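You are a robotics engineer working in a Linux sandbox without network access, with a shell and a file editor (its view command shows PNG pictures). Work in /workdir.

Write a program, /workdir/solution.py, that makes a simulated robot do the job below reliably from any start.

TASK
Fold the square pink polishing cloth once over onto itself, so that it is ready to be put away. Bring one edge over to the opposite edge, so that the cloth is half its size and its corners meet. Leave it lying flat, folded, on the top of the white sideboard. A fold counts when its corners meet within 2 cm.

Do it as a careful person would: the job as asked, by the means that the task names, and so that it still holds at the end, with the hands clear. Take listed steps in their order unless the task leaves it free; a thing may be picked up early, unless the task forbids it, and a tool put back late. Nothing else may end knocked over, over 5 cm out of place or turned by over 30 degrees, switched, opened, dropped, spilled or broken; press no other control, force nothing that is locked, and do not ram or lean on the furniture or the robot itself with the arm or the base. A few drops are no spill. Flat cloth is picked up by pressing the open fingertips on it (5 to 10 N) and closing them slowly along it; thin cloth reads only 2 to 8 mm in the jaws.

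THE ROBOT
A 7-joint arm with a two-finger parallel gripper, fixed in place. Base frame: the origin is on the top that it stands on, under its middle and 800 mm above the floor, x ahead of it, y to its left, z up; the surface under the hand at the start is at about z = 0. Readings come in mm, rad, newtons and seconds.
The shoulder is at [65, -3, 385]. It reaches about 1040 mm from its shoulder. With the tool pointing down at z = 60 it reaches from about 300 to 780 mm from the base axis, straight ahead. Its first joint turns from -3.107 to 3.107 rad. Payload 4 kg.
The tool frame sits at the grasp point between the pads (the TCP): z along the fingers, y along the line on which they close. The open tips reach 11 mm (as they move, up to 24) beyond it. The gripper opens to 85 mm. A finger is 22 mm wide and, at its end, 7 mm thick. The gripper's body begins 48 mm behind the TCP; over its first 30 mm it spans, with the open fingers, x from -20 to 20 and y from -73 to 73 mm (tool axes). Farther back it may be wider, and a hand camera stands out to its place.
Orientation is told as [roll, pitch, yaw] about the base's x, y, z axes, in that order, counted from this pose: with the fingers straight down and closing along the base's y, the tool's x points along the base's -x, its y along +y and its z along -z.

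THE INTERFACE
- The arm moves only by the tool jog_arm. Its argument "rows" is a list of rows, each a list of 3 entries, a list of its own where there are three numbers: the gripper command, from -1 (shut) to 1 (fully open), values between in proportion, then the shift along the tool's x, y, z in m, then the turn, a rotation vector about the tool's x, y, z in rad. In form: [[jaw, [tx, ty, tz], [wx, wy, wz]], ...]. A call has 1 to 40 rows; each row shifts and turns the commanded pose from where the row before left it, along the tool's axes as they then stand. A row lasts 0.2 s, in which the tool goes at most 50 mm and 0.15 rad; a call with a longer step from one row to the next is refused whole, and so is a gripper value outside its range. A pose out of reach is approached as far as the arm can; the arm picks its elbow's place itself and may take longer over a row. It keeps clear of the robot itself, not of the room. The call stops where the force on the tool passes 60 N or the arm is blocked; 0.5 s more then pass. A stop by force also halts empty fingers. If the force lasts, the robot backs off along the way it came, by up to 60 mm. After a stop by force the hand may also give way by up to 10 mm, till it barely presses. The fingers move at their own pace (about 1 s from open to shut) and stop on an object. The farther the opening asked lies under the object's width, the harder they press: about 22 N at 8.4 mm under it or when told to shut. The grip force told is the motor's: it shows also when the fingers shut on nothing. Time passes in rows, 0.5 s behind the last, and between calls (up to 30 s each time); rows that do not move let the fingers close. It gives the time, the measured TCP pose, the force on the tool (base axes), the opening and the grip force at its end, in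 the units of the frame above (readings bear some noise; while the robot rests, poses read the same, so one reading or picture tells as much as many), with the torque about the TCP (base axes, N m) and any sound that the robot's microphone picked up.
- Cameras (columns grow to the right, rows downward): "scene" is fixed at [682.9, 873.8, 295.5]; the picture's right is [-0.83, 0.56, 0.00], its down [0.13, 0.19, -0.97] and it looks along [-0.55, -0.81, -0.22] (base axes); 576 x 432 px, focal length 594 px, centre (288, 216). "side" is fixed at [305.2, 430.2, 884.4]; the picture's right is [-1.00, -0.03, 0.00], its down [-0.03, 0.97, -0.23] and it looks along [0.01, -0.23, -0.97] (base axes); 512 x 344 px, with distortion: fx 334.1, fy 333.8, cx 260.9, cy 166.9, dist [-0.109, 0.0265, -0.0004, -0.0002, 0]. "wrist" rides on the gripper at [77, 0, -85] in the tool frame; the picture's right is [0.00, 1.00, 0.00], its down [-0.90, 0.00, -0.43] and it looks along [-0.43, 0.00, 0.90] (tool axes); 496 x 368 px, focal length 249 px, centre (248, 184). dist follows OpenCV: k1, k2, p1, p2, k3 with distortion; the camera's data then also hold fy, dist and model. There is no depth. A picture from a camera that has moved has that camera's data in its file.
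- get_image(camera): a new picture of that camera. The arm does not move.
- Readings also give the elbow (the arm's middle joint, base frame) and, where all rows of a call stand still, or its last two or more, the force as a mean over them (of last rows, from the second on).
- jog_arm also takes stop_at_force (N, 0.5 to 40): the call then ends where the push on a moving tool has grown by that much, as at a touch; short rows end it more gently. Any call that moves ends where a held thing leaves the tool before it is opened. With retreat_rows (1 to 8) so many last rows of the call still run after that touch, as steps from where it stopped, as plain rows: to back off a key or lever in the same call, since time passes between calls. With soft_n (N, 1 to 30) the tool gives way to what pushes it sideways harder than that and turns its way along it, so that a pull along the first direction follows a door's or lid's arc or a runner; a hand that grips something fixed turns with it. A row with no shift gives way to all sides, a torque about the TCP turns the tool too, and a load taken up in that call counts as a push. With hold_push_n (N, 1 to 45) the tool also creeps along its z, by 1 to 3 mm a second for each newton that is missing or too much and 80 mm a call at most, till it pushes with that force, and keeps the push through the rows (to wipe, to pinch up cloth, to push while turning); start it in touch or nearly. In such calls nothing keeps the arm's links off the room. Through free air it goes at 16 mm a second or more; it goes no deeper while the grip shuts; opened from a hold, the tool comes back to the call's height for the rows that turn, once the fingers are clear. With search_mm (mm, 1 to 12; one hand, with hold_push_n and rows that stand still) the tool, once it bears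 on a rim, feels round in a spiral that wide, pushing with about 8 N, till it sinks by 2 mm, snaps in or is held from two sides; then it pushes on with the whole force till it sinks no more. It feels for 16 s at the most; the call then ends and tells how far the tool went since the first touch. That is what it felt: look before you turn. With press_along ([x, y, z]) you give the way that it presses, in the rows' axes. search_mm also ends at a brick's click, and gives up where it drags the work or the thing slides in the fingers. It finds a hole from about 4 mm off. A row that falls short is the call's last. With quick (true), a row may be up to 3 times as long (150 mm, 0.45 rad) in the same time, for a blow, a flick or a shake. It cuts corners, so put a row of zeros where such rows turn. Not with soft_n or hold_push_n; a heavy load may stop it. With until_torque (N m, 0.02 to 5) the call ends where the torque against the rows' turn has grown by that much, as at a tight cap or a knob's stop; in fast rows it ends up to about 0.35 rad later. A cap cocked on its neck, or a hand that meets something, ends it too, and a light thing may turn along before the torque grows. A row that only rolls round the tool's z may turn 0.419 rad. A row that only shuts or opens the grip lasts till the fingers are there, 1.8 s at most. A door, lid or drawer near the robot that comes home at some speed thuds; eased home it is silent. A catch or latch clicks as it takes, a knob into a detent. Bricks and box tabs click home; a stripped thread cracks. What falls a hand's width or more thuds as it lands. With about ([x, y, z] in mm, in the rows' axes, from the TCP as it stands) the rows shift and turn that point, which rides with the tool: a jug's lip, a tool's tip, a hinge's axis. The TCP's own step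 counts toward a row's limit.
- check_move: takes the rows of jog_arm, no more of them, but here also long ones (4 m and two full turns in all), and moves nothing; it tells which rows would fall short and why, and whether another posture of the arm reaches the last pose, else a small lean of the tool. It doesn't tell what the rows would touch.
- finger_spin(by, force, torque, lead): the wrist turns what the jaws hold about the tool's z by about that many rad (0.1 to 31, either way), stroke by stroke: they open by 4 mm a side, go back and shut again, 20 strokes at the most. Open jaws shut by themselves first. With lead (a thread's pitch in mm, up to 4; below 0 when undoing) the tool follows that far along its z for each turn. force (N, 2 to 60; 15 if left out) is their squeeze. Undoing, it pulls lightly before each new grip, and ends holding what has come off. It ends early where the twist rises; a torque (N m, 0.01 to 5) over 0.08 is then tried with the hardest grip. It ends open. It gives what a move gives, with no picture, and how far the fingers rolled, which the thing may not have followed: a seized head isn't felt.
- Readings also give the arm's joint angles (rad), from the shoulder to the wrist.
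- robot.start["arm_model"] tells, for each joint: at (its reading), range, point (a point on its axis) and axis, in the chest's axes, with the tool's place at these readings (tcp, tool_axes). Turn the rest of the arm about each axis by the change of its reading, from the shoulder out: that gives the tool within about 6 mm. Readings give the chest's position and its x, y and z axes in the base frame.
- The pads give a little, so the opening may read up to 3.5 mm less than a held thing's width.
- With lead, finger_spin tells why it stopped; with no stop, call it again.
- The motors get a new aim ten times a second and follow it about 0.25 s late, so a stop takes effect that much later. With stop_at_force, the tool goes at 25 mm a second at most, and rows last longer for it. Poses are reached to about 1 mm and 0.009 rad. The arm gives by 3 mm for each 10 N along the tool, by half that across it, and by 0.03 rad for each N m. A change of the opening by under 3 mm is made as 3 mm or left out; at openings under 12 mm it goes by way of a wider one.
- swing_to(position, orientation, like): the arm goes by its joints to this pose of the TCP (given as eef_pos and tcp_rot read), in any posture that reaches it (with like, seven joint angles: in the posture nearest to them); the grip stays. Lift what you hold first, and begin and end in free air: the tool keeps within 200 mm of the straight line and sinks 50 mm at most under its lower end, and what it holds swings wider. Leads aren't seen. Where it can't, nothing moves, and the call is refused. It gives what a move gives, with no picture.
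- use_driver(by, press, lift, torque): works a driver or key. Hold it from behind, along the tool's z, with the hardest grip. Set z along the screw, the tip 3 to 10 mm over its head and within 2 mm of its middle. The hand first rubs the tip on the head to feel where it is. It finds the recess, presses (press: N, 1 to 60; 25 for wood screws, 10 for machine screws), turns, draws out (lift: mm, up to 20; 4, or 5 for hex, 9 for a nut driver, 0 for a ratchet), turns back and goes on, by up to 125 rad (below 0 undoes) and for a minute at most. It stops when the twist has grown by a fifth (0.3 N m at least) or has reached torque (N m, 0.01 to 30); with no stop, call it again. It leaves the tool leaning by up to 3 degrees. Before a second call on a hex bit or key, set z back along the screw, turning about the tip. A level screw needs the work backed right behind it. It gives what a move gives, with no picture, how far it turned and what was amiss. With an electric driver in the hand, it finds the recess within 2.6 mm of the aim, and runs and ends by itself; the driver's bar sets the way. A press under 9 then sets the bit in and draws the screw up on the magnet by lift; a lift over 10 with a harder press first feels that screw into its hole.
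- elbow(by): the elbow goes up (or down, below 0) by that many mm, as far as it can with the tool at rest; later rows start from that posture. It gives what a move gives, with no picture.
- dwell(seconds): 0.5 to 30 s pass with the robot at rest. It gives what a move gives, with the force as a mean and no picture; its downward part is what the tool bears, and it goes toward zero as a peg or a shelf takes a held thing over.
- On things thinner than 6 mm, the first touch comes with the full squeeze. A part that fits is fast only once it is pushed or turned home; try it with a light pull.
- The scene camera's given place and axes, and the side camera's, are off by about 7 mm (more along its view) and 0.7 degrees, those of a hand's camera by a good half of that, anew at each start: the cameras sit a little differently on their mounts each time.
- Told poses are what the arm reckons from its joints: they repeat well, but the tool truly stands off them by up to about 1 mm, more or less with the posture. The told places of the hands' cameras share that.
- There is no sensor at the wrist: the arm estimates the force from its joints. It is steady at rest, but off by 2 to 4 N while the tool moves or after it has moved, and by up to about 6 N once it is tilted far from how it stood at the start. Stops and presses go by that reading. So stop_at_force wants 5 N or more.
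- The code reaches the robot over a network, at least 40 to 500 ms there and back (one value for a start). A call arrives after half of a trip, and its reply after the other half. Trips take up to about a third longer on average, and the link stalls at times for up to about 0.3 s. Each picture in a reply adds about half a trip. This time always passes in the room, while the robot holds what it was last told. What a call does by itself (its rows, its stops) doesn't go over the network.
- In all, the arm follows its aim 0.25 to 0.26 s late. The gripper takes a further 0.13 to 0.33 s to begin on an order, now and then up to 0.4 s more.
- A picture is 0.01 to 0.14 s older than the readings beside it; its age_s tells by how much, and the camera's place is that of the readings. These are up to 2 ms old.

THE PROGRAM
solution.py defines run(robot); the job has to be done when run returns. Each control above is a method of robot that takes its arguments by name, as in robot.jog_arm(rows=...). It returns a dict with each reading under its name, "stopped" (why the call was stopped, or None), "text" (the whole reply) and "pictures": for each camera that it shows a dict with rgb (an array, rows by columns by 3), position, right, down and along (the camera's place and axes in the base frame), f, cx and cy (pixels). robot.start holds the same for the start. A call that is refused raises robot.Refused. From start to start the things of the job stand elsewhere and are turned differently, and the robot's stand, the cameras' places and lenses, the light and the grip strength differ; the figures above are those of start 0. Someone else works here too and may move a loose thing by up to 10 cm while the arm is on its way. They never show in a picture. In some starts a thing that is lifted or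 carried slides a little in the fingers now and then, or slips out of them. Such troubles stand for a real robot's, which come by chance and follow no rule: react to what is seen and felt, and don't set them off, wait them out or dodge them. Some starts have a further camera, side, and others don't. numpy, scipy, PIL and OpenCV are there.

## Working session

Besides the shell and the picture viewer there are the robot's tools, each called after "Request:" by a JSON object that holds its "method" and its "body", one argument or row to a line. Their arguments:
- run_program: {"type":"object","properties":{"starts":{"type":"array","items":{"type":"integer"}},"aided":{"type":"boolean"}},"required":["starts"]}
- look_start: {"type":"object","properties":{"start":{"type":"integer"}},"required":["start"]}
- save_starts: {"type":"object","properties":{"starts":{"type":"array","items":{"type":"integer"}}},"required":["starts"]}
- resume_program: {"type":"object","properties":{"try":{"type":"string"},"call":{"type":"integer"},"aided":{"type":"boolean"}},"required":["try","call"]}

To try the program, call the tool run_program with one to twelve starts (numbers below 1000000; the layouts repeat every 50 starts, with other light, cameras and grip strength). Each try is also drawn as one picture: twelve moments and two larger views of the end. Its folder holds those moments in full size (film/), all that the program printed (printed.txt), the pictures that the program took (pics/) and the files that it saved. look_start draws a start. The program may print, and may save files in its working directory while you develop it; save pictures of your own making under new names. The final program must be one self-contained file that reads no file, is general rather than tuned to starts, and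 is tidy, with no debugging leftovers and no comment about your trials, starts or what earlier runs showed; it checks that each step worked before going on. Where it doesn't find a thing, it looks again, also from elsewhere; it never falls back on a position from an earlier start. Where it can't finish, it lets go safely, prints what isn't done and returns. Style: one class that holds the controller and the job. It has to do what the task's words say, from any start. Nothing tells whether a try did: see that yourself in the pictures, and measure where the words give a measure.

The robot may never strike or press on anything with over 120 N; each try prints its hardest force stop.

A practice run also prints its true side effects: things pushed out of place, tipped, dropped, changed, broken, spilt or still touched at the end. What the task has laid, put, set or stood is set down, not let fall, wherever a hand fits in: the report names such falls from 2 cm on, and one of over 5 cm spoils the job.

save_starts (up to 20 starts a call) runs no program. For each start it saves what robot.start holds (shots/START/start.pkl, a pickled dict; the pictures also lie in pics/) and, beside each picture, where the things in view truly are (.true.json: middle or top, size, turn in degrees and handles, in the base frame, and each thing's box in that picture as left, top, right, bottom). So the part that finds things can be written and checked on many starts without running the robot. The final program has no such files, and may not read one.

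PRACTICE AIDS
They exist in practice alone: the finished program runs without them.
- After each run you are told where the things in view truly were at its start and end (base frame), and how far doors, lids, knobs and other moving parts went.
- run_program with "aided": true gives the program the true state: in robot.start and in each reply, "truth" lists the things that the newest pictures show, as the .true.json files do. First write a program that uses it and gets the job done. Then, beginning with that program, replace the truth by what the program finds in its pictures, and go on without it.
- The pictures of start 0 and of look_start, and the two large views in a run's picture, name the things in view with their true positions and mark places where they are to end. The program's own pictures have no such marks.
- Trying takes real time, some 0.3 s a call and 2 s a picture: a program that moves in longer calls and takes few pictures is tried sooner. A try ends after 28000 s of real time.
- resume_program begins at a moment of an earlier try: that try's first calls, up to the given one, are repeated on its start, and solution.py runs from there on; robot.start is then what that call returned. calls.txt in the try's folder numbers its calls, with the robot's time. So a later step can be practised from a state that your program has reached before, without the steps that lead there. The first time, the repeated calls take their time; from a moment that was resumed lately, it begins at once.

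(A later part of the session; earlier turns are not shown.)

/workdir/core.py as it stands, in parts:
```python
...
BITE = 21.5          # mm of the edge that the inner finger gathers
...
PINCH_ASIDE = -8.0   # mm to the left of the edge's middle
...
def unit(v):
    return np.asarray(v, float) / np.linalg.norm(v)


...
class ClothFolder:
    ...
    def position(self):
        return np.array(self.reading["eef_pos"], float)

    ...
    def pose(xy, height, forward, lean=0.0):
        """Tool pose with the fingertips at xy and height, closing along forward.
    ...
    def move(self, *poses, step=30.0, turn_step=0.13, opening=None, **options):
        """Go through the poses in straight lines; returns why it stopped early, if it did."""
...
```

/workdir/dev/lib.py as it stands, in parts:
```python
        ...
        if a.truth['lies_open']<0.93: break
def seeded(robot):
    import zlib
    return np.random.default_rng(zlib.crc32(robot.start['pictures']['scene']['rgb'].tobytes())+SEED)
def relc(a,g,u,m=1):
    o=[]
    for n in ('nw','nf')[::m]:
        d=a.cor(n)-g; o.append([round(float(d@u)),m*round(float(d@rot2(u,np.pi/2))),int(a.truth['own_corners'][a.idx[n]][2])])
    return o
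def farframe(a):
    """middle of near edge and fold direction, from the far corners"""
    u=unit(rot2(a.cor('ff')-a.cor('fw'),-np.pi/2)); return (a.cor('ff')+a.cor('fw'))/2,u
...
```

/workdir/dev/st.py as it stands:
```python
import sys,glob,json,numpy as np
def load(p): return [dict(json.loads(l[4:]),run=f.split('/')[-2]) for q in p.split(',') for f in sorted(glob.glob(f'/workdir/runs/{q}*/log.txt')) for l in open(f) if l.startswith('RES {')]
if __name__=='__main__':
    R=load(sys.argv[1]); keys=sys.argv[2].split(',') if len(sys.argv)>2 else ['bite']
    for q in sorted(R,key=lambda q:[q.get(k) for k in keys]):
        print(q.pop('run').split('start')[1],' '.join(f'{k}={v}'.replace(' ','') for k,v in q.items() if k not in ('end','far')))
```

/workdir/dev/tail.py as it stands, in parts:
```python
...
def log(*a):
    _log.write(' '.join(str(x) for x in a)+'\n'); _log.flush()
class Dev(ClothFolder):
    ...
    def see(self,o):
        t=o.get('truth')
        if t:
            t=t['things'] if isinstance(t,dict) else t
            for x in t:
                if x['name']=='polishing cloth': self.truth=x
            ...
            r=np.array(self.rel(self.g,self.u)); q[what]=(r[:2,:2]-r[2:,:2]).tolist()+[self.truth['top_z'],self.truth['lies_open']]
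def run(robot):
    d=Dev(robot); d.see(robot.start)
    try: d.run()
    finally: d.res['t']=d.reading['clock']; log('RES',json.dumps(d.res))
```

View /workdir/runs/025_start16/film.png

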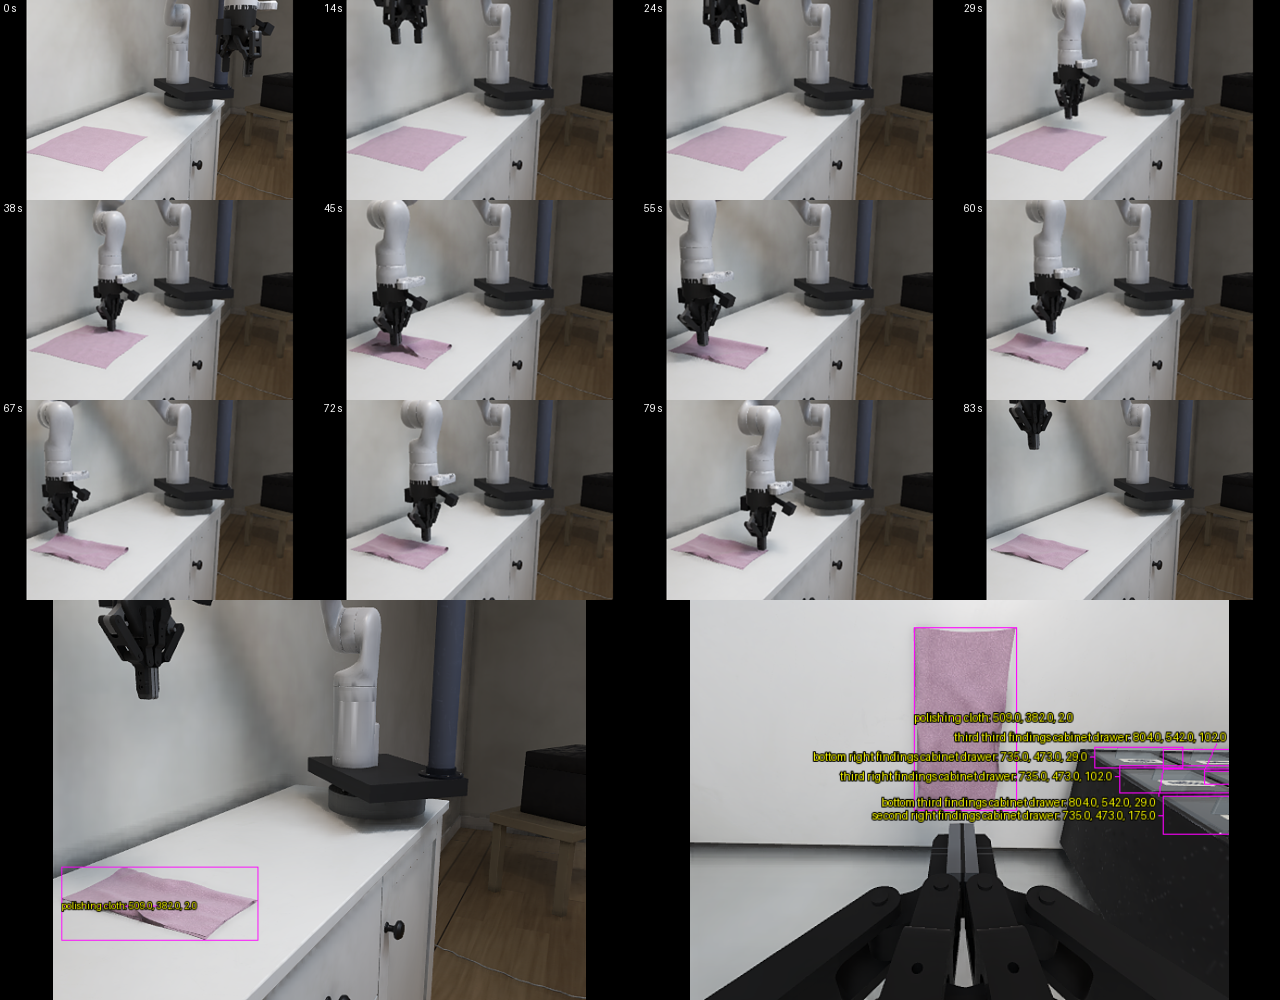

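```bash
cd /workdir && sed -i "s/ if k not in ('end','far')//" dev/st.py && python3 dev/st.py 025 bite | sed 's/cerr.*bite/bite/'; python3 - <<'E'
import cv2,glob,numpy as np
ims=[]
for r in sorted(glob.glob('/workdir/runs/025*'))[:6]:
    f=sorted(glob.glob(r+'/pics/*wrist.png'))[-1]; im=cv2.imread(f)[10:230,170:330]; ims.append(cv2.resize(im,None,fx=1.7,fy=1.7,interpolation=cv2.INTER_CUBIC))
cv2.imwrite('/workdir/pics/m.png',np.hstack(ims))
E
ls runs/025_start16/film; cat shots/0/pics/000_wrist.true.json | head -c 900
```

```text
13 bite=21.0 off=-6.0 w=1.6 B=[[75,-108,7],[75,120,2]] farerr=-1.6 laid=[[4,3],[-8,-2],18.0,0.51] end=[[4,3],[-4,0],10.0,0.51] t=81.1
16 bite=21.5 off=-7.4 w=1.6 B=[[73,-105,5],[72,122,2]] farerr=-1.8 laid=[[3,3],[-4,-3],16.0,0.51] end=[[4,2],[-3,-2],10.0,0.51] t=82.8
1 bite=22.5 off=-8.9 w=1.4 B=[[74,-103,4],[72,121,2]] farerr=-0.6 laid=[[6,2],[-2,-3],14.0,0.51] end=[[5,2],[-2,-1],10.0,0.52] t=84.0
18 bite=22.5 off=-8.1 w=1.8 B=[[72,-106,5],[74,121,2]] farerr=-0.7 laid=[[3,2],[-1,-3],14.0,0.51] end=[[3,0],[-1,-2],10.0,0.52] t=83.1
0 bite=22.7 off=-6.5 w=2.0 B=[[70,-108,6],[70,116,2]] farerr=-1.2 laid=[[2,2],[-4,-3],16.0,0.51] end=[[1,0],[-1,-2],10.0,0.52] t=85.7
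17 bite=23.5 off=-7.8 w=1.6 B=[[73,-106,7],[57,118,34]] farerr=-0.6 laid=[[3,1],[-18,-6],26.0,0.51] end=[[5,2],[-9,-3],13.0,0.52] t=77.8
14 bite=23.6 off=-8.8 w=1.6 B=[[74,-104,4],[70,121,2]] farerr=-0.5 laid=[[2,2],[-4,-4],15.0,0.51] end=[[3,2],[-4,-2],10.0,0.52] t=98.0
7 bite=24.0 off=-8.4 w=1.6 B=[[73,-106,5],[71,121,2]] farerr=-0.6 laid=[[3,3],[-7,-1],18.0,0.51] end=[[4,2],[-4,-1],10.0,0.51] t=86.5
00_0s.png
01_14s.png
02_24s.png
03_29s.png
04_38s.png
05_45s.png
06_55s.png
07_60s.png
08_67s.png
09_72s.png
10_79s.png
11_83s.png
{"time_s": 0.0, "things": [{"name": "polishing cloth", "centre": [403.0, 273.0, 1.0], "corners": [[408.0, 107.0, 1.0], [571.0, 282.0, 1.0], [396.0, 448.0, 1.0], [233.0, 274.0, 1.0]], "top_z": 2.0, "own_corners": [[396.0, 448.0, 1.0], [233.0, 274.0, 1.0], [408.0, 107.0, 1.0], [571.0, 282.0, 1.0]], "lies_open": 1.0, "box": [89, 150, 293, 316]}, {"name": "sideboard top", "top": [370.0, 266.0, 0.0], "size": [1340.0, 408.0], "yaw": -135.0}, {"name": "top sideboard drawer", "centre": [324.0, 313.0, -170.0], "handles": [[213.0, 423.0, -140.0]], "moves": "slides", "axis": [-0.71, 0.71, 0.0], "now": 0.0, "shut_open": [0.0, 308.0], "box": [167, 23, 338, 201]}]}
```

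View /workdir/pics/m.png

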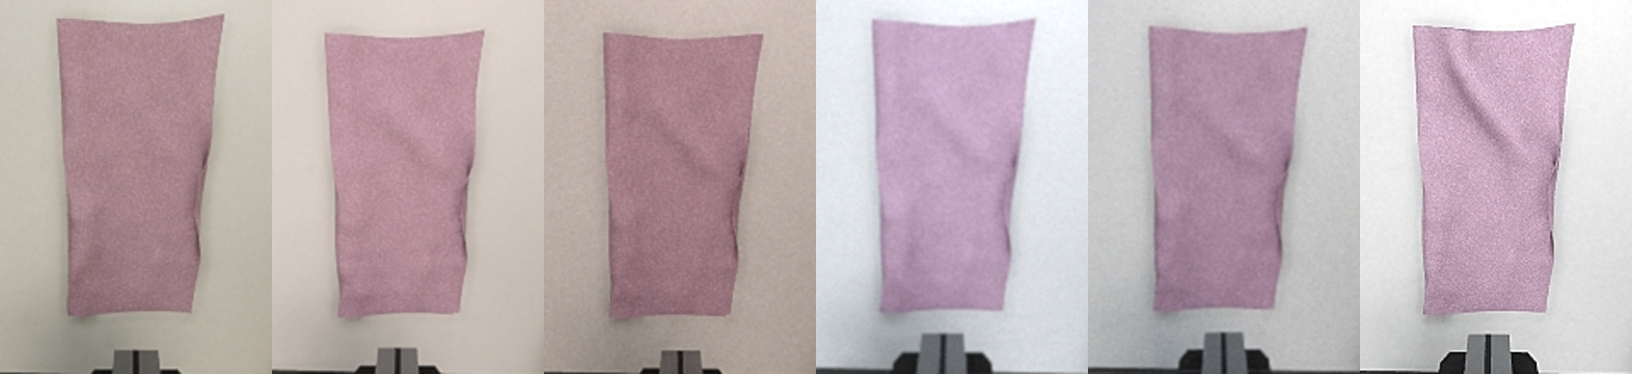

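```bash
cd /workdir && python3 - <<'E'
s=open('dev/tail.py').read()
s=s[:s.index('def run(robot)')]
s+='''def seeded(robot):
    import zlib
    return np.random.default_rng(zlib.crc32(robot.start['pictures']['scene']['rgb'].tobytes()))
def go(d,robot):
    d.see(robot.start)
    try:
        d.run()
        d.move(d.pose(d.position[:2]-unit(d.position[:2])*110,30,unit(d.position[:2])))
    finally: d.res['t']=d.reading['clock']; log('RES',json.dumps(d.res))
'''
open('dev/tail.py','w').write(s)
E
cat > dev/f1.py <<'E'
def run(robot):
    global BITE,PINCH_ASIDE
    r=seeded(robot); BITE=round(r.uniform(17,22.5),1); PINCH_ASIDE=round(r.uniform(-20,-5),1)
    d=Dev(robot); d.res.update(B0=BITE,A0=PINCH_ASIDE); go(d,robot)
E
cat core.py dev/tail.py dev/f1.py > solution.py
```

```text
(no output)
```

Request:
{"method": "run_program", "body": {
  "starts": [52,53,54,55,56,58,59,60,61,62,65,69],
  "aided": true
}}

```text
start 52: the program ran to its end; ended at 92 s after 43 calls; force stops 0; side effects: none; picture: runs/026_start52/film.png
truly, at the start (base frame, mm): polishing cloth middle [474.0, 344.0, 1.0], its own corners [[467.0, 519.0, 1.0], [304.0, 345.0, 1.0], [479.0, 178.0, 1.0], [642.0, 352.0, 1.0]], 100% lying open; sideboard top top [441.0, 337.0, 0.0], turned -135.0 degrees
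truly, at the end (base frame, mm): polishing cloth middle [508.0, 378.0, 3.0], its own corners [[460.0, 510.0, 1.0], [441.0, 479.0, 3.0], [632.0, 339.0, 5.0], [631.0, 339.0, 1.0]], 50% lying open; sideboard top top [441.0, 337.0, 0.0], turned -135.0 degrees; bottom right findings cabinet drawer middle [735.0, 474.0, 29.0], slid to 0.0 (shut 0.0, open 125.0); third right findings cabinet drawer middle [735.0, 474.0, 102.0], slid to 0.0 (shut 0.0, open 125.0); second right findings cabinet drawer middle [735.0, 474.0, 175.0], slid to 0.0 (shut 0.0, open 125.0); top right findings cabinet drawer middle [735.0, 474.0, 248.0], slid to 0.0 (shut 0.0, open 125.0)
truly, parts that move: top right findings cabinet drawer slides from 0 (shut) to 125 (open) mm: 0 at the start, 0 to 0 on the way, 0 at the end; second right findings cabinet drawer slides from 0 (shut) to 125 (open) mm: 0 at the start, 0 to 0 on the way, 0 at the end; third right findings cabinet drawer slides from 0 (shut) to 125 (open) mm: 0 at the start, 0 to 0 on the way, 0 at the end; top third findings cabinet drawer slides from 0 (shut) to 125 (open) mm: 0 at the start, 0 to 0 on the way, 0 at the end; bottom right findings cabinet drawer slides from 0 (shut) to 125 (open) mm: 0 at the start, 0 to 0 on the way, 0 at the end; second third findings cabinet drawer slides from 0 (shut) to 125 (open) mm: 0 at the start, 0 to 0 on the way, 0 at the end; third third findings cabinet drawer slides from 0 (shut) to 125 (open) mm: 0 at the start, 0 to 0 on the way, 0 at the end; second second findings cabinet drawer slides from 0 (shut) to 125 (open) mm: 0 at the start, 0 to 0 on the way, 0 at the end

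start 53: the program ran to its end; ended at 78 s after 43 calls; force stops 0; side effects: none; picture: runs/026_start53/film.png
truly, at the start (base frame, mm): polishing cloth middle [403.0, 344.0, 1.0], its own corners [[396.0, 519.0, 1.0], [233.0, 345.0, 1.0], [408.0, 178.0, 1.0], [571.0, 352.0, 1.0]], 100% lying open; sideboard top top [370.0, 337.0, 0.0], turned -135.0 degrees; top sideboard drawer middle [324.0, 383.0, -170.0], slid to 0.0 (shut 0.0, open 308.0)
truly, at the end (base frame, mm): polishing cloth middle [437.0, 371.0, 2.0], its own corners [[390.0, 502.0, 1.0], [368.0, 476.0, 3.0], [561.0, 337.0, 4.0], [561.0, 331.0, 1.0]], 50% lying open; sideboard top top [370.0, 337.0, 0.0], turned -135.0 degrees; top sideboard drawer middle [324.0, 383.0, -170.0], slid to 0.0 (shut 0.0, open 308.0); bottom right findings cabinet drawer middle [664.0, 474.0, 29.0], slid to 0.0 (shut 0.0, open 125.0); third right findings cabinet drawer middle [664.0, 474.0, 102.0], slid to 0.0 (shut 0.0, open 125.0); second right findings cabinet drawer middle [664.0, 474.0, 175.0], slid to 0.0 (shut 0.0, open 125.0); top right findings cabinet drawer middle [664.0, 474.0, 248.0], slid to 0.0 (shut 0.0, open 125.0); bottom third findings cabinet drawer middle [733.0, 542.0, 29.0], slid to 0.0 (shut 0.0, open 125.0)
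truly, parts that move: top sideboard drawer slides from 0 (shut) to 308 (open) mm: 0 at the start, 0 to 0 on the way, 0 at the end; top right findings cabinet drawer slides from 0 (shut) to 125 (open) mm: 0 at the start, 0 to 0 on the way, 0 at the end; second right findings cabinet drawer slides from 0 (shut) to 125 (open) mm: 0 at the start, 0 to 0 on the way, 0 at the end; third right findings cabinet drawer slides from 0 (shut) to 125 (open) mm: 0 at the start, 0 to 0 on the way, 0 at the end; top third findings cabinet drawer slides from 0 (shut) to 125 (open) mm: 0 at the start, 0 to 0 on the way, 0 at the end; bottom right findings cabinet drawer slides from 0 (shut) to 125 (open) mm: 0 at the start, 0 to 0 on the way, 0 at the end; second third findings cabinet drawer slides from 0 (shut) to 125 (open) mm: 0 at the start, 0 to 0 on the way, 0 at the end; third third findings cabinet drawer slides from 0 (shut) to 125 (open) mm: 0 at the start, 0 to 0 on the way, 0 at the end

start 54: the program ran to its end; ended at 101 s after 43 calls; force stops 0; side effects: none; picture: runs/026_start54/film.png
truly, at the start (base frame, mm): polishing cloth middle [439.0, 309.0, 1.0], its own corners [[432.0, 484.0, 1.0], [268.0, 309.0, 1.0], [443.0, 142.0, 1.0], [606.0, 317.0, 1.0]], 100% lying open; sideboard top top [406.0, 301.0, 0.0], turned -135.0 degrees; top sideboard drawer middle [359.0, 348.0, -170.0], slid to 0.0 (shut 0.0, open 308.0)
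truly, at the end (base frame, mm): polishing cloth middle [473.0, 345.0, 2.0], its own corners [[423.0, 474.0, 1.0], [421.0, 468.0, 3.0], [596.0, 307.0, 4.0], [597.0, 306.0, 1.0]], 50% lying open; sideboard top top [406.0, 301.0, 0.0], turned -135.0 degrees; top sideboard drawer middle [359.0, 348.0, -170.0], slid to 0.0 (shut 0.0, open 308.0); bottom right findings cabinet drawer middle [700.0, 438.0, 29.0], slid to 0.0 (shut 0.0, open 125.0); third right findings cabinet drawer middle [700.0, 438.0, 102.0], slid to 0.0 (shut 0.0, open 125.0); second right findings cabinet drawer middle [700.0, 438.0, 175.0], slid to 0.0 (shut 0.0, open 125.0); top right findings cabinet drawer middle [700.0, 438.0, 248.0], slid to 0.0 (shut 0.0, open 125.0); bottom third findings cabinet drawer middle [768.0, 507.0, 29.0], slid to 0.0 (shut 0.0, open 125.0); third third findings cabinet drawer middle [768.0, 507.0, 102.0], slid to 0.0 (shut 0.0, open 125.0)
truly, parts that move: top sideboard drawer slides from 0 (shut) to 308 (open) mm: 0 at the start, 0 to 0 on the way, 0 at the end; top right findings cabinet drawer slides from 0 (shut) to 125 (open) mm: 0 at the start, 0 to 0 on the way, 0 at the end; second right findings cabinet drawer slides from 0 (shut) to 125 (open) mm: 0 at the start, 0 to 0 on the way, 0 at the end; third right findings cabinet drawer slides from 0 (shut) to 125 (open) mm: 0 at the start, 0 to 0 on the way, 0 at the end; top third findings cabinet drawer slides from 0 (shut) to 125 (open) mm: 0 at the start, 0 to 0 on the way, 0 at the end; bottom right findings cabinet drawer slides from 0 (shut) to 125 (open) mm: 0 at the start, 0 to 0 on the way, 0 at the end; second third findings cabinet drawer slides from 0 (shut) to 125 (open) mm: 0 at the start,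 0 to 0 on the way, 0 at the end; third third findings cabinet drawer slides from 0 (shut) to 125 (open) mm: 0 at the start, 0 to 0 on the way, 0 at the end

start 55: the program ran to its end; ended at 79 s after 43 calls; force stops 0; side effects: none; picture: runs/026_start55/film.png
truly, at the start (base frame, mm): polishing cloth middle [439.0, 379.0, 1.0], its own corners [[432.0, 554.0, 1.0], [268.0, 380.0, 1.0], [443.0, 213.0, 1.0], [606.0, 388.0, 1.0]], 100% lying open; sideboard top top [406.0, 372.0, 0.0], turned -135.0 degrees; top sideboard drawer middle [359.0, 419.0, -170.0], slid to 0.0 (shut 0.0, open 308.0)
truly, at the end (base frame, mm): polishing cloth middle [471.0, 414.0, 2.0], its own corners [[420.0, 542.0, 1.0], [414.0, 535.0, 3.0], [594.0, 379.0, 4.0], [596.0, 377.0, 1.0]], 51% lying open; sideboard top top [406.0, 372.0, 0.0], turned -135.0 degrees; top sideboard drawer middle [359.0, 419.0, -170.0], slid to 0.0 (shut 0.0, open 308.0); bottom right findings cabinet drawer middle [700.0, 509.0, 29.0], slid to 0.0 (shut 0.0, open 125.0); third right findings cabinet drawer middle [700.0, 509.0, 102.0], slid to 0.0 (shut 0.0, open 125.0); second right findings cabinet drawer middle [700.0, 509.0, 175.0], slid to 0.0 (shut 0.0, open 125.0); top right findings cabinet drawer middle [700.0, 509.0, 248.0], slid to 0.0 (shut 0.0, open 125.0); bottom third findings cabinet drawer middle [768.0, 577.0, 29.0], slid to 0.0 (shut 0.0, open 125.0); third third findings cabinet drawer middle [768.0, 577.0, 102.0], slid to 0.0 (shut 0.0, open 125.0)
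truly, parts that move: top sideboard drawer slides from 0 (shut) to 308 (open) mm: 0 at the start, 0 to 0 on the way, 0 at the end; top right findings cabinet drawer slides from 0 (shut) to 125 (open) mm: 0 at the start, 0 to 0 on the way, 0 at the end; second right findings cabinet drawer slides from 0 (shut) to 125 (open) mm: 0 at the start, 0 to 0 on the way, 0 at the end; third right findings cabinet drawer slides from 0 (shut) to 125 (open) mm: 0 at the start, 0 to 0 on the way, 0 at the end; top third findings cabinet drawer slides from 0 (shut) to 125 (open) mm: 0 at the start, 0 to 0 on the way, 0 at the end; bottom right findings cabinet drawer slides from 0 (shut) to 125 (open) mm: 0 at the start, 0 to 0 on the way, 0 at the end; second third findings cabinet drawer slides from 0 (shut) to 125 (open) mm: 0 at the start, 0 to 0 on the way, 0 at the end; third third findings cabinet drawer slides from 0 (shut) to 125 (open) mm: 0 at the start, 0 to 0 on the way, 0 at the end

start 56: the program ran to its end; ended at 92 s after 43 calls; force stops 0; side effects: none; picture: runs/026_start56/film.png
truly, at the start (base frame, mm): polishing cloth middle [439.0, 309.0, 1.0], its own corners [[431.0, 484.0, 1.0], [268.0, 309.0, 1.0], [443.0, 143.0, 1.0], [606.0, 317.0, 1.0]], 100% lying open; sideboard top top [406.0, 301.0, 0.0], turned -135.0 degrees
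truly, at the end (base frame, mm): polishing cloth middle [473.0, 343.0, 3.0], its own corners [[425.0, 475.0, 1.0], [399.0, 438.0, 3.0], [596.0, 308.0, 5.0], [597.0, 305.0, 1.0]], 51% lying open; sideboard top top [406.0, 301.0, 0.0], turned -135.0 degrees; top sideboard drawer middle [359.0, 348.0, -170.0], slid to 0.0 (shut 0.0, open 308.0); bottom right findings cabinet drawer middle [700.0, 438.0, 29.0], slid to 0.0 (shut 0.0, open 125.0); third right findings cabinet drawer middle [700.0, 438.0, 102.0], slid to 0.0 (shut 0.0, open 125.0); second right findings cabinet drawer middle [700.0, 438.0, 175.0], slid to 0.0 (shut 0.0, open 125.0); top right findings cabinet drawer middle [700.0, 438.0, 248.0], slid to 0.0 (shut 0.0, open 125.0)
truly, parts that move: top right findings cabinet drawer slides from 0 (shut) to 125 (open) mm: 0 at the start, 0 to 0 on the way, 0 at the end; second right findings cabinet drawer slides from 0 (shut) to 125 (open) mm: 0 at the start, 0 to 0 on the way, 0 at the end; third right findings cabinet drawer slides from 0 (shut) to 125 (open) mm: 0 at the start, 0 to 0 on the way, 0 at the end; bottom right findings cabinet drawer slides from 0 (shut) to 125 (open) mm: 0 at the start, 0 to 0 on the way, 0 at the end; third third findings cabinet drawer slides from 0 (shut) to 125 (open) mm: 0 at the start, 0 to 0 on the way, 0 at the end; top sideboard drawer slides from 0 (shut) to 308 (open) mm: 0 at the start, 0 to 0 on the way, 0 at the end; bottom third findings cabinet drawer slides from 0 (shut) to 125 (open) mm: 0 at the start, 0 to 0 on the way, 0 at the end

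start 58: the program ran to its end; ended at 80 s after 43 calls; force stops 0; side effects: none; picture: runs/026_start58/film.png
truly, at the start (base frame, mm): polishing cloth middle [474.0, 344.0, 1.0], its own corners [[467.0, 519.0, 1.0], [304.0, 345.0, 1.0], [479.0, 178.0, 1.0], [642.0, 352.0, 1.0]], 100% lying open; sideboard top top [441.0, 337.0, 0.0], turned -135.0 degrees
truly, at the end (base frame, mm): polishing cloth middle [509.0, 378.0, 2.0], its own corners [[462.0, 508.0, 1.0], [463.0, 504.0, 3.0], [632.0, 337.0, 4.0], [631.0, 334.0, 1.0]], 51% lying open; sideboard top top [441.0, 337.0, 0.0], turned -135.0 degrees; top sideboard drawer middle [394.0, 383.0, -170.0], slid to 0.0 (shut 0.0, open 308.0); bottom right findings cabinet drawer middle [735.0, 474.0, 29.0], slid to 0.0 (shut 0.0, open 125.0); third right findings cabinet drawer middle [735.0, 474.0, 102.0], slid to 0.0 (shut 0.0, open 125.0); second right findings cabinet drawer middle [735.0, 474.0, 175.0], slid to 0.0 (shut 0.0, open 125.0); top right findings cabinet drawer middle [735.0, 474.0, 248.0], slid to 0.0 (shut 0.0, open 125.0); bottom third findings cabinet drawer middle [803.0, 542.0, 29.0], slid to 0.0 (shut 0.0, open 125.0)
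truly, parts that move: top right findings cabinet drawer slides from 0 (shut) to 125 (open) mm: 0 at the start, 0 to 0 on the way, 0 at the end; second right findings cabinet drawer slides from 0 (shut) to 125 (open) mm: 0 at the start, 0 to 0 on the way, 0 at the end; third right findings cabinet drawer slides from 0 (shut) to 125 (open) mm: 0 at the start, 0 to 0 on the way, 0 at the end; top third findings cabinet drawer slides from 0 (shut) to 125 (open) mm: 0 at the start, 0 to 0 on the way, 0 at the end; bottom right findings cabinet drawer slides from 0 (shut) to 125 (open) mm: 0 at the start, 0 to 0 on the way, 0 at the end; second third findings cabinet drawer slides from 0 (shut) to 125 (open) mm: 0 at the start, 0 to 0 on the way, 0 at the end; third third findings cabinet drawer slides from 0 (shut) to 125 (open) mm: 0 at the start, 0 to 0 on the way, 0 at the end; top sideboard drawer slides from 0 (shut) to 308 (open) mm: 0 at the start, 0 to 0 on the way, 0 at the end

start 59: the program ran to its end; ended at 88 s after 45 calls; force stops 0; side effects: none; picture: runs/026_start59/film.png
truly, at the start (base frame, mm): polishing cloth middle [474.0, 344.0, 1.0], its own corners [[467.0, 519.0, 1.0], [304.0, 345.0, 1.0], [479.0, 178.0, 1.0], [642.0, 352.0, 1.0]], 100% lying open; sideboard top top [441.0, 337.0, 0.0], turned -135.0 degrees; top right findings cabinet drawer middle [735.0, 474.0, 248.0], slid to 0.0 (shut 0.0, open 125.0); second right findings cabinet drawer middle [735.0, 474.0, 175.0], slid to 0.0 (shut 0.0, open 125.0); third right findings cabinet drawer middle [735.0, 474.0, 102.0], slid to 0.0 (shut 0.0, open 125.0)
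truly, at the end (base frame, mm): polishing cloth middle [509.0, 377.0, 3.0], its own corners [[468.0, 509.0, 1.0], [445.0, 485.0, 3.0], [631.0, 338.0, 4.0], [630.0, 330.0, 1.0]], 51% lying open; sideboard top top [441.0, 337.0, 0.0], turned -135.0 degrees; top sideboard drawer middle [394.0, 383.0, -170.0], slid to 0.0 (shut 0.0, open 308.0); bottom right findings cabinet drawer middle [735.0, 474.0, 29.0], slid to 0.0 (shut 0.0, open 125.0); third right findings cabinet drawer middle [735.0, 474.0, 102.0], slid to 0.0 (shut 0.0, open 125.0); second right findings cabinet drawer middle [735.0, 474.0, 175.0], slid to 0.0 (shut 0.0, open 125.0); top right findings cabinet drawer middle [735.0, 474.0, 248.0], slid to 0.0 (shut 0.0, open 125.0)
truly, parts that move: top right findings cabinet drawer slides from 0 (shut) to 125 (open) mm: 0 at the start, 0 to 0 on the way, 0 at the end; second right findings cabinet drawer slides from 0 (shut) to 125 (open) mm: 0 at the start, 0 to 0 on the way, 0 at the end; third right findings cabinet drawer slides from 0 (shut) to 125 (open) mm: 0 at the start, 0 to 0 on the way, 0 at the end; bottom right findings cabinet drawer slides from 0 (shut) to 125 (open) mm: 0 at the start, 0 to 0 on the way, 0 at the end; second third findings cabinet drawer slides from 0 (shut) to 125 (open) mm: 0 at the start, 0 to 0 on the way, 0 at the end; third third findings cabinet drawer slides from 0 (shut) to 125 (open) mm: 0 at the start, 0 to 0 on the way, 0 at the end; top sideboard drawer slides from 0 (shut) to 308 (open) mm: 0 at the start, 0 to 0 on the way, 0 at the end; middle sideboard drawer slides from 0 (shut) to 308 (open) mm: 0 at the start, 0 to 0 on the way, 0 at the end

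start 60: the program ran to its end; ended at 90 s after 43 calls; force stops 0; side effects: none; picture: runs/026_start60/film.png
truly, at the start (base frame, mm): polishing cloth middle [439.0, 309.0, 1.0], its own corners [[432.0, 484.0, 1.0], [268.0, 309.0, 1.0], [443.0, 142.0, 1.0], [606.0, 317.0, 1.0]], 100% lying open; sideboard top top [406.0, 301.0, 0.0], turned -135.0 degrees
truly, at the end (base frame, mm): polishing cloth middle [471.0, 340.0, 2.0], its own corners [[424.0, 472.0, 1.0], [407.0, 446.0, 3.0], [594.0, 300.0, 4.0], [595.0, 301.0, 1.0]], 50% lying open; sideboard top top [406.0, 301.0, 0.0], turned -135.0 degrees; top sideboard drawer middle [359.0, 348.0, -170.0], slid to 0.0 (shut 0.0, open 308.0); bottom right findings cabinet drawer middle [700.0, 438.0, 29.0], slid to 0.0 (shut 0.0, open 125.0); third right findings cabinet drawer middle [700.0, 438.0, 102.0], slid to 0.0 (shut 0.0, open 125.0); second right findings cabinet drawer middle [700.0, 438.0, 175.0], slid to 0.0 (shut 0.0, open 125.0); top right findings cabinet drawer middle [700.0, 438.0, 248.0], slid to 0.0 (shut 0.0, open 125.0)
truly, parts that move: top right findings cabinet drawer slides from 0 (shut) to 125 (open) mm: 0 at the start, 0 to 0 on the way, 0 at the end; second right findings cabinet drawer slides from 0 (shut) to 125 (open) mm: 0 at the start, 0 to 0 on the way, 0 at the end; third right findings cabinet drawer slides from 0 (shut) to 125 (open) mm: 0 at the start, 0 to 0 on the way, 0 at the end; top third findings cabinet drawer slides from 0 (shut) to 125 (open) mm: 0 at the start, 0 to 0 on the way, 0 at the end; bottom right findings cabinet drawer slides from 0 (shut) to 125 (open) mm: 0 at the start, 0 to 0 on the way, 0 at the end; second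 third findings cabinet drawer slides from 0 (shut) to 125 (open) mm: 0 at the start, 0 to 0 on the way, 0 at the end; third third findings cabinet drawer slides from 0 (shut) to 125 (open) mm: 0 at the start, 0 to 0 on the way, 0 at the end; top sideboard drawer slides from 0 (shut) to 308 (open) mm: 0 at the start, 0 to 0 on the way, 0 at the end

start 61: the program ran to its end; ended at 92 s after 43 calls; force stops 0; side effects: none; picture: runs/026_start61/film.png
truly, at the start (base frame, mm): polishing cloth middle [403.0, 344.0, 1.0], its own corners [[396.0, 519.0, 1.0], [233.0, 345.0, 1.0], [408.0, 178.0, 1.0], [571.0, 352.0, 1.0]], 100% lying open; sideboard top top [370.0, 337.0, 0.0], turned -135.0 degrees
truly, at the end (base frame, mm): polishing cloth middle [438.0, 375.0, 2.0], its own corners [[387.0, 504.0, 1.0], [383.0, 498.0, 2.0], [561.0, 341.0, 4.0], [563.0, 338.0, 1.0]], 52% lying open; sideboard top top [370.0, 337.0, 0.0], turned -135.0 degrees; top sideboard drawer middle [324.0, 383.0, -170.0], slid to 0.0 (shut 0.0, open 308.0); bottom right findings cabinet drawer middle [664.0, 474.0, 29.0], slid to 0.0 (shut 0.0, open 125.0); third right findings cabinet drawer middle [664.0, 474.0, 102.0], slid to 0.0 (shut 0.0, open 125.0); second right findings cabinet drawer middle [664.0, 474.0, 175.0], slid to 0.0 (shut 0.0, open 125.0); top right findings cabinet drawer middle [664.0, 474.0, 248.0], slid to 0.0 (shut 0.0, open 125.0); bottom third findings cabinet drawer middle [733.0, 542.0, 29.0], slid to 0.0 (shut 0.0, open 125.0); third third findings cabinet drawer middle [733.0, 542.0, 102.0], slid to 0.0 (shut 0.0, open 125.0)
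truly, parts that move: top right findings cabinet drawer slides from 0 (shut) to 125 (open) mm: 0 at the start, 0 to 0 on the way, 0 at the end; second right findings cabinet drawer slides from 0 (shut) to 125 (open) mm: 0 at the start, 0 to 0 on the way, 0 at the end; third right findings cabinet drawer slides from 0 (shut) to 125 (open) mm: 0 at the start, 0 to 0 on the way, 0 at the end; top third findings cabinet drawer slides from 0 (shut) to 125 (open) mm: 0 at the start, 0 to 0 on the way, 0 at the end; bottom right findings cabinet drawer slides from 0 (shut) to 125 (open) mm: 0 at the start, 0 to 0 on the way, 0 at the end; second third findings cabinet drawer slides from 0 (shut) to 125 (open) mm: 0 at the start, 0 to 0 on the way, 0 at the end; third third findings cabinet drawer slides from 0 (shut) to 125 (open) mm: 0 at the start, 0 to 0 on the way, 0 at the end; top sideboard drawer slides from 0 (shut) to 308 (open) mm: 0 at the start, 0 to 0 on the way, 0 at the end

start 62: the program ran to its end; ended at 84 s after 43 calls; force stops 0; side effects: none; picture: runs/026_start62/film.png
truly, at the start (base frame, mm): polishing cloth middle [439.0, 309.0, 1.0], its own corners [[432.0, 484.0, 1.0], [268.0, 309.0, 1.0], [443.0, 142.0, 1.0], [606.0, 317.0, 1.0]], 100% lying open; sideboard top top [406.0, 301.0, 0.0], turned -135.0 degrees; top sideboard drawer middle [359.0, 348.0, -170.0], slid to 0.0 (shut 0.0, open 308.0)
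truly, at the end (base frame, mm): polishing cloth middle [471.0, 343.0, 2.0], its own corners [[422.0, 473.0, 1.0], [421.0, 467.0, 3.0], [595.0, 304.0, 4.0], [595.0, 304.0, 1.0]], 51% lying open; sideboard top top [406.0, 301.0, 0.0], turned -135.0 degrees; top sideboard drawer middle [359.0, 348.0, -170.0], slid to 0.0 (shut 0.0, open 308.0); bottom right findings cabinet drawer middle [700.0, 438.0, 29.0], slid to 0.0 (shut 0.0, open 125.0); third right findings cabinet drawer middle [700.0, 438.0, 102.0], slid to 0.0 (shut 0.0, open 125.0); second right findings cabinet drawer middle [700.0, 438.0, 175.0], slid to 0.0 (shut 0.0, open 125.0); top right findings cabinet drawer middle [700.0, 438.0, 248.0], slid to 0.0 (shut 0.0, open 125.0); bottom third findings cabinet drawer middle [768.0, 507.0, 29.0], slid to 0.0 (shut 0.0, open 125.0)
truly, parts that move: top sideboard drawer slides from 0 (shut) to 308 (open) mm: 0 at the start, 0 to 0 on the way, 0 at the end; top right findings cabinet drawer slides from 0 (shut) to 125 (open) mm: 0 at the start, 0 to 0 on the way, 0 at the end; second right findings cabinet drawer slides from 0 (shut) to 125 (open) mm: 0 at the start, 0 to 0 on the way, 0 at the end; third right findings cabinet drawer slides from 0 (shut) to 125 (open) mm: 0 at the start, 0 to 0 on the way, 0 at the end; bottom right findings cabinet drawer slides from 0 (shut) to 125 (open) mm: 0 at the start, 0 to 0 on the way, 0 at the end; second third findings cabinet drawer slides from 0 (shut) to 125 (open) mm: 0 at the start, 0 to 0 on the way, 0 at the end; third third findings cabinet drawer slides from 0 (shut) to 125 (open) mm: 0 at the start, 0 to 0 on the way, 0 at the end; bottom third findings cabinet drawer slides from 0 (shut) to 125 (open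) mm: 0 at the start, 0 to 0 on the way, 0 at the end

start 65: the program ran to its end; ended at 86 s after 45 calls; force stops 0; side effects: none; picture: runs/026_start65/film.png
truly, at the start (base frame, mm): polishing cloth middle [403.0, 273.0, 1.0], its own corners [[396.0, 448.0, 1.0], [233.0, 274.0, 1.0], [408.0, 107.0, 1.0], [571.0, 282.0, 1.0]], 100% lying open; sideboard top top [370.0, 266.0, 0.0], turned -135.0 degrees; top right findings cabinet drawer middle [664.0, 403.0, 248.0], slid to 0.0 (shut 0.0, open 125.0); second right findings cabinet drawer middle [664.0, 403.0, 175.0], slid to 0.0 (shut 0.0, open 125.0); third right findings cabinet drawer middle [664.0, 403.0, 102.0], slid to 0.0 (shut 0.0, open 125.0); bottom right findings cabinet drawer middle [664.0, 403.0, 29.0], slid to 0.0 (shut 0.0, open 125.0); top third findings cabinet drawer middle [733.0, 472.0, 248.0], slid to 0.0 (shut 0.0, open 125.0); second third findings cabinet drawer middle [733.0, 472.0, 175.0], slid to 0.0 (shut 0.0, open 125.0); third third findings cabinet drawer middle [733.0, 472.0, 102.0], slid to 0.0 (shut 0.0, open 125.0); top sideboard drawer middle [324.0, 313.0, -170.0], slid to 0.0 (shut 0.0, open 308.0); bottom third findings cabinet drawer middle [733.0, 472.0, 29.0], slid to 0.0 (shut 0.0, open 125.0)
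truly, at the end (base frame, mm): polishing cloth middle [435.0, 303.0, 2.0], its own corners [[389.0, 434.0, 1.0], [368.0, 411.0, 2.0], [559.0, 269.0, 4.0], [559.0, 262.0, 1.0]], 51% lying open; sideboard top top [370.0, 266.0, 0.0], turned -135.0 degrees; top sideboard drawer middle [324.0, 313.0, -170.0], slid to 0.0 (shut 0.0, open 308.0); bottom right findings cabinet drawer middle [664.0, 403.0, 29.0], slid to 0.0 (shut 0.0, open 125.0); third right findings cabinet drawer middle [664.0, 403.0, 102.0], slid to 0.0 (shut 0.0, open 125.0); second right findings cabinet drawer middle [664.0, 403.0, 175.0], slid to 0.0 (shut 0.0, open 125.0); top right findings cabinet drawer middle [664.0, 403.0, 248.0], slid to 0.0 (shut 0.0, open 125.0); bottom third findings cabinet drawer middle [733.0, 472.0, 29.0], slid to 0.0 (shut 0.0, open 125.0)
truly, parts that move: top right findings cabinet drawer slides from 0 (shut) to 125 (open) mm: 0 at the start, 0 to 0 on the way, 0 at the end; second right findings cabinet drawer slides from 0 (shut) to 125 (open) mm: 0 at the start, 0 to 0 on the way, 0 at the end; third right findings cabinet drawer slides from 0 (shut) to 125 (open) mm: 0 at the start, 0 to 0 on the way, 0 at the end; bottom right findings cabinet drawer slides from 0 (shut) to 125 (open) mm: 0 at the start, 0 to 0 on the way, 0 at the end; top third findings cabinet drawer slides from 0 (shut) to 125 (open) mm: 0 at the start, 0 to 0 on the way, 0 at the end; second third findings cabinet drawer slides from 0 (shut) to 125 (open) mm: 0 at the start, 0 to 0 on the way, 0 at the end; third third findings cabinet drawer slides from 0 (shut) to 125 (open) mm: 0 at the start, 0 to 0 on the way, 0 at the end; top sideboard drawer slides from 0 (shut) to 308 (open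) mm: 0 at the start, 0 to 0 on the way, 0 at the end

start 69: the program ran to its end; ended at 93 s after 43 calls; force stops 0; side effects: none; picture: runs/026_start69/film.png
truly, at the start (base frame, mm): polishing cloth middle [439.0, 309.0, 1.0], its own corners [[432.0, 484.0, 1.0], [268.0, 309.0, 1.0], [443.0, 142.0, 1.0], [606.0, 317.0, 1.0]], 100% lying open; sideboard top top [406.0, 301.0, 0.0], turned -135.0 degrees
truly, at the end (base frame, mm): polishing cloth middle [467.0, 339.0, 2.0], its own corners [[420.0, 469.0, 1.0], [412.0, 462.0, 2.0], [591.0, 304.0, 4.0], [591.0, 298.0, 1.0]], 51% lying open; sideboard top top [406.0, 301.0, 0.0], turned -135.0 degrees; bottom right findings cabinet drawer middle [700.0, 438.0, 29.0], slid to 0.0 (shut 0.0, open 125.0); third right findings cabinet drawer middle [700.0, 438.0, 102.0], slid to 0.0 (shut 0.0, open 125.0); second right findings cabinet drawer middle [700.0, 438.0, 175.0], slid to 0.0 (shut 0.0, open 125.0); top right findings cabinet drawer middle [700.0, 438.0, 248.0], slid to 0.0 (shut 0.0, open 125.0)
truly, parts that move: top right findings cabinet drawer slides from 0 (shut) to 125 (open) mm: 0 at the start, 0 to 0 on the way, 0 at the end; second right findings cabinet drawer slides from 0 (shut) to 125 (open) mm: 0 at the start, 0 to 0 on the way, 0 at the end; third right findings cabinet drawer slides from 0 (shut) to 125 (open) mm: 0 at the start, 0 to 0 on the way, 0 at the end; top third findings cabinet drawer slides from 0 (shut) to 125 (open) mm: 0 at the start, 0 to 0 on the way, 0 at the end; bottom right findings cabinet drawer slides from 0 (shut) to 125 (open) mm: 0 at the start, 0 to 0 on the way, 0 at the end; second third findings cabinet drawer slides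 from 0 (shut) to 125 (open) mm: 0 at the start, 0 to 0 on the way, 0 at the end; third third findings cabinet drawer slides from 0 (shut) to 125 (open) mm: 0 at the start, 0 to 0 on the way, 0 at the end; bottom third findings cabinet drawer slides from 0 (shut) to 125 (open) mm: 0 at the start, 0 to 0 on the way, 0 at the end
```

```bash
cd /workdir; python3 dev/st.py 026 B0 | sed 's/cerr=[^ ]* //'
```

```text
69 B0=17.2 A0=-8.8 at=[437.0,313.0] bite=19.7 off=-8.8 w=1.6 B=[[73,-104,5],[72,122,2]] farerr=0.2 laid=[[4,4],[-21,-2],26.0,0.5] end=[[5,5],[-11,1],10.0,0.51] t=93.2
60 B0=17.3 A0=-14.1 at=[437.0,313.0] bite=17.9 off=-15.1 w=2.0 B=[[73,-99,6],[66,127,3]] farerr=-2.4 laid=[[-2,0],[-31,-8],29.0,0.5] end=[[-1,0],[-30,-6],22.0,0.5] t=89.6
52 B0=17.4 A0=-17.8 at=[473.0,348.0] bite=18.4 off=-18.9 w=1.6 B=[[66,-97,23],[73,133,2]] farerr=-0.9 laid=[[3,1],[-36,-10],29.0,0.5] end=[[1,0],[-35,-8],23.0,0.5] t=92.3
53 B0=18.8 A0=-16.3 at=[402.0,348.0] bite=19.5 off=-15.7 w=1.5 B=[[70,-98,18],[70,124,2]] farerr=-1.9 laid=[[3,5],[-34,-5],28.0,0.5] end=[[4,4],[-34,-2],20.0,0.5] t=78.4
59 B0=19.5 A0=-17.7 at=[473.0,348.0] bite=20.8 off=-16.7 w=1.6 B=[[75,-94,4],[69,132,2]] farerr=-1.9 laid=[[5,5],[-34,-3],28.0,0.51] end=[[7,4],[-33,1],23.0,0.51] t=88.3
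55 B0=19.6 A0=-17.9 at=[437.0,384.0] bite=20.4 off=-17.3 w=1.6 B=[[73,-97,8],[75,130,2]] farerr=-2.0 laid=[[2,4],[-21,-1],25.0,0.51] end=[[0,2],[-9,-1],10.0,0.51] t=79.3
56 B0=19.7 A0=-18.2 at=[437.0,313.0] bite=21.7 off=-19.4 w=1.9 B=[[70,-95,18],[73,134,2]] farerr=-1.4 laid=[[2,2],[-45,-8],27.0,0.5] end=[[2,3],[-45,-7],22.0,0.51] t=92.0
58 B0=20.1 A0=-8.2 at=[473.0,348.0] bite=20.1 off=-6.5 w=2.0 B=[[72,-107,7],[71,116,4]] farerr=-1.9 laid=[[2,2],[-1,-3],14.0,0.51] end=[[3,2],[-2,-4],11.0,0.51] t=79.8
62 B0=20.1 A0=-6.3 at=[437.0,313.0] bite=22.4 off=-6.4 w=2.0 B=[[71,-109,5],[71,117,2]] farerr=-1.9 laid=[[1,1],[-16,-5],26.0,0.51] end=[[0,0],[-5,-4],10.0,0.51] t=83.5
54 B0=20.8 A0=-15.5 at=[437.0,313.0] bite=22.6 off=-14.8 w=2.0 B=[[76,-96,4],[68,125,5]] farerr=-0.3 laid=[[2,1],[-16,-5],26.0,0.51] end=[[0,1],[-6,-3],11.0,0.5] t=100.5
65 B0=22.1 A0=-19.6 at=[402.0,278.0] bite=23.4 off=-19.7 w=2.0 B=[[76,-93,4],[63,135,1]] farerr=-0.9 laid=[[4,3],[-33,-4],29.0,0.5] end=[[5,5],[-31,-1],21.0,0.51] t=86.4
61 B0=22.4 A0=-14.2 at=[402.0,348.0] bite=23.0 off=-13.7 w=1.6 B=[[72,-101,5],[73,127,2]] farerr=-1.1 laid=[[2,3],[-15,-1],23.0,0.51] end=[[1,3],[-7,-2],10.0,0.52] t=91.8
```

```bash
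cd /workdir && python3 - <<'E'
import cv2,glob,numpy as np
rows=[[],[]]
for k in (52,53,56,59,60,69):
    r=f'/workdir/runs/026_start{k}'
    fs=sorted(glob.glob(r+'/pics/*wrist.png'))
    rows[0].append(cv2.resize(cv2.imread(fs[-1])[10:230,170:330],None,fx=1.7,fy=1.7,interpolation=cv2.INTER_CUBIC))
    rows[1].append(cv2.resize(cv2.imread(fs[-3])[0:260,20:400],(272,186),interpolation=cv2.INTER_AREA))
cv2.imwrite('/workdir/pics/m.png',np.vstack([np.hstack(r) for r in rows]))
E
cat runs/026_start56/calls.txt | tr '\n' ';'; grep -n NOTE runs/026_start56/log.txt
```

```text
1 2.4 s swing_to;2 2.7 s get_image;3 12.2 s swing_to;4 12.5 s get_image;5 22.6 s swing_to;6 24.8 s jog_arm;7 25.1 s get_image;8 26.9 s jog_arm;9 27.2 s get_image;10 28.4 s jog_arm;11 29.7 s jog_arm;12 31.6 s jog_arm;13 31.9 s get_image;14 40.8 s jog_arm;15 43.9 s jog_arm;16 44.2 s get_image;17 48.2 s jog_arm;18 48.5 s get_image;19 50.6 s jog_arm;20 52.8 s jog_arm;21 54.2 s jog_arm;22 54.5 s get_image;23 56.0 s jog_arm;24 58.1 s jog_arm;25 59.5 s jog_arm;26 61.5 s jog_arm;27 63.6 s jog_arm;28 65.0 s jog_arm;29 66.6 s jog_arm;30 68.8 s jog_arm;31 70.2 s jog_arm;32 71.8 s jog_arm;33 73.8 s jog_arm;34 75.2 s jog_arm;35 77.4 s jog_arm;36 79.4 s jog_arm;37 80.8 s jog_arm;38 82.4 s jog_arm;39 84.6 s jog_arm;40 86.0 s jog_arm;41 88.9 s swing_to;42 89.2 s get_image;43 92.0 s jog_arm;10:NOTE room [438.3, 312.58] [438.3, 312.58] 0.0 189.0
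13:NOTE edge -7.73 -7.44
18:NOTE pinch [369.05, 212.04] [0.69, 0.72]
22:NOTE flip [369.05, 212.04] [0.69, 0.72]
25:NOTE far 225.78
29:NOTE laid [369.05, 212.04] [0.69, 0.72]
51:NOTE end [369.05, 212.04] [0.69, 0.72]
```

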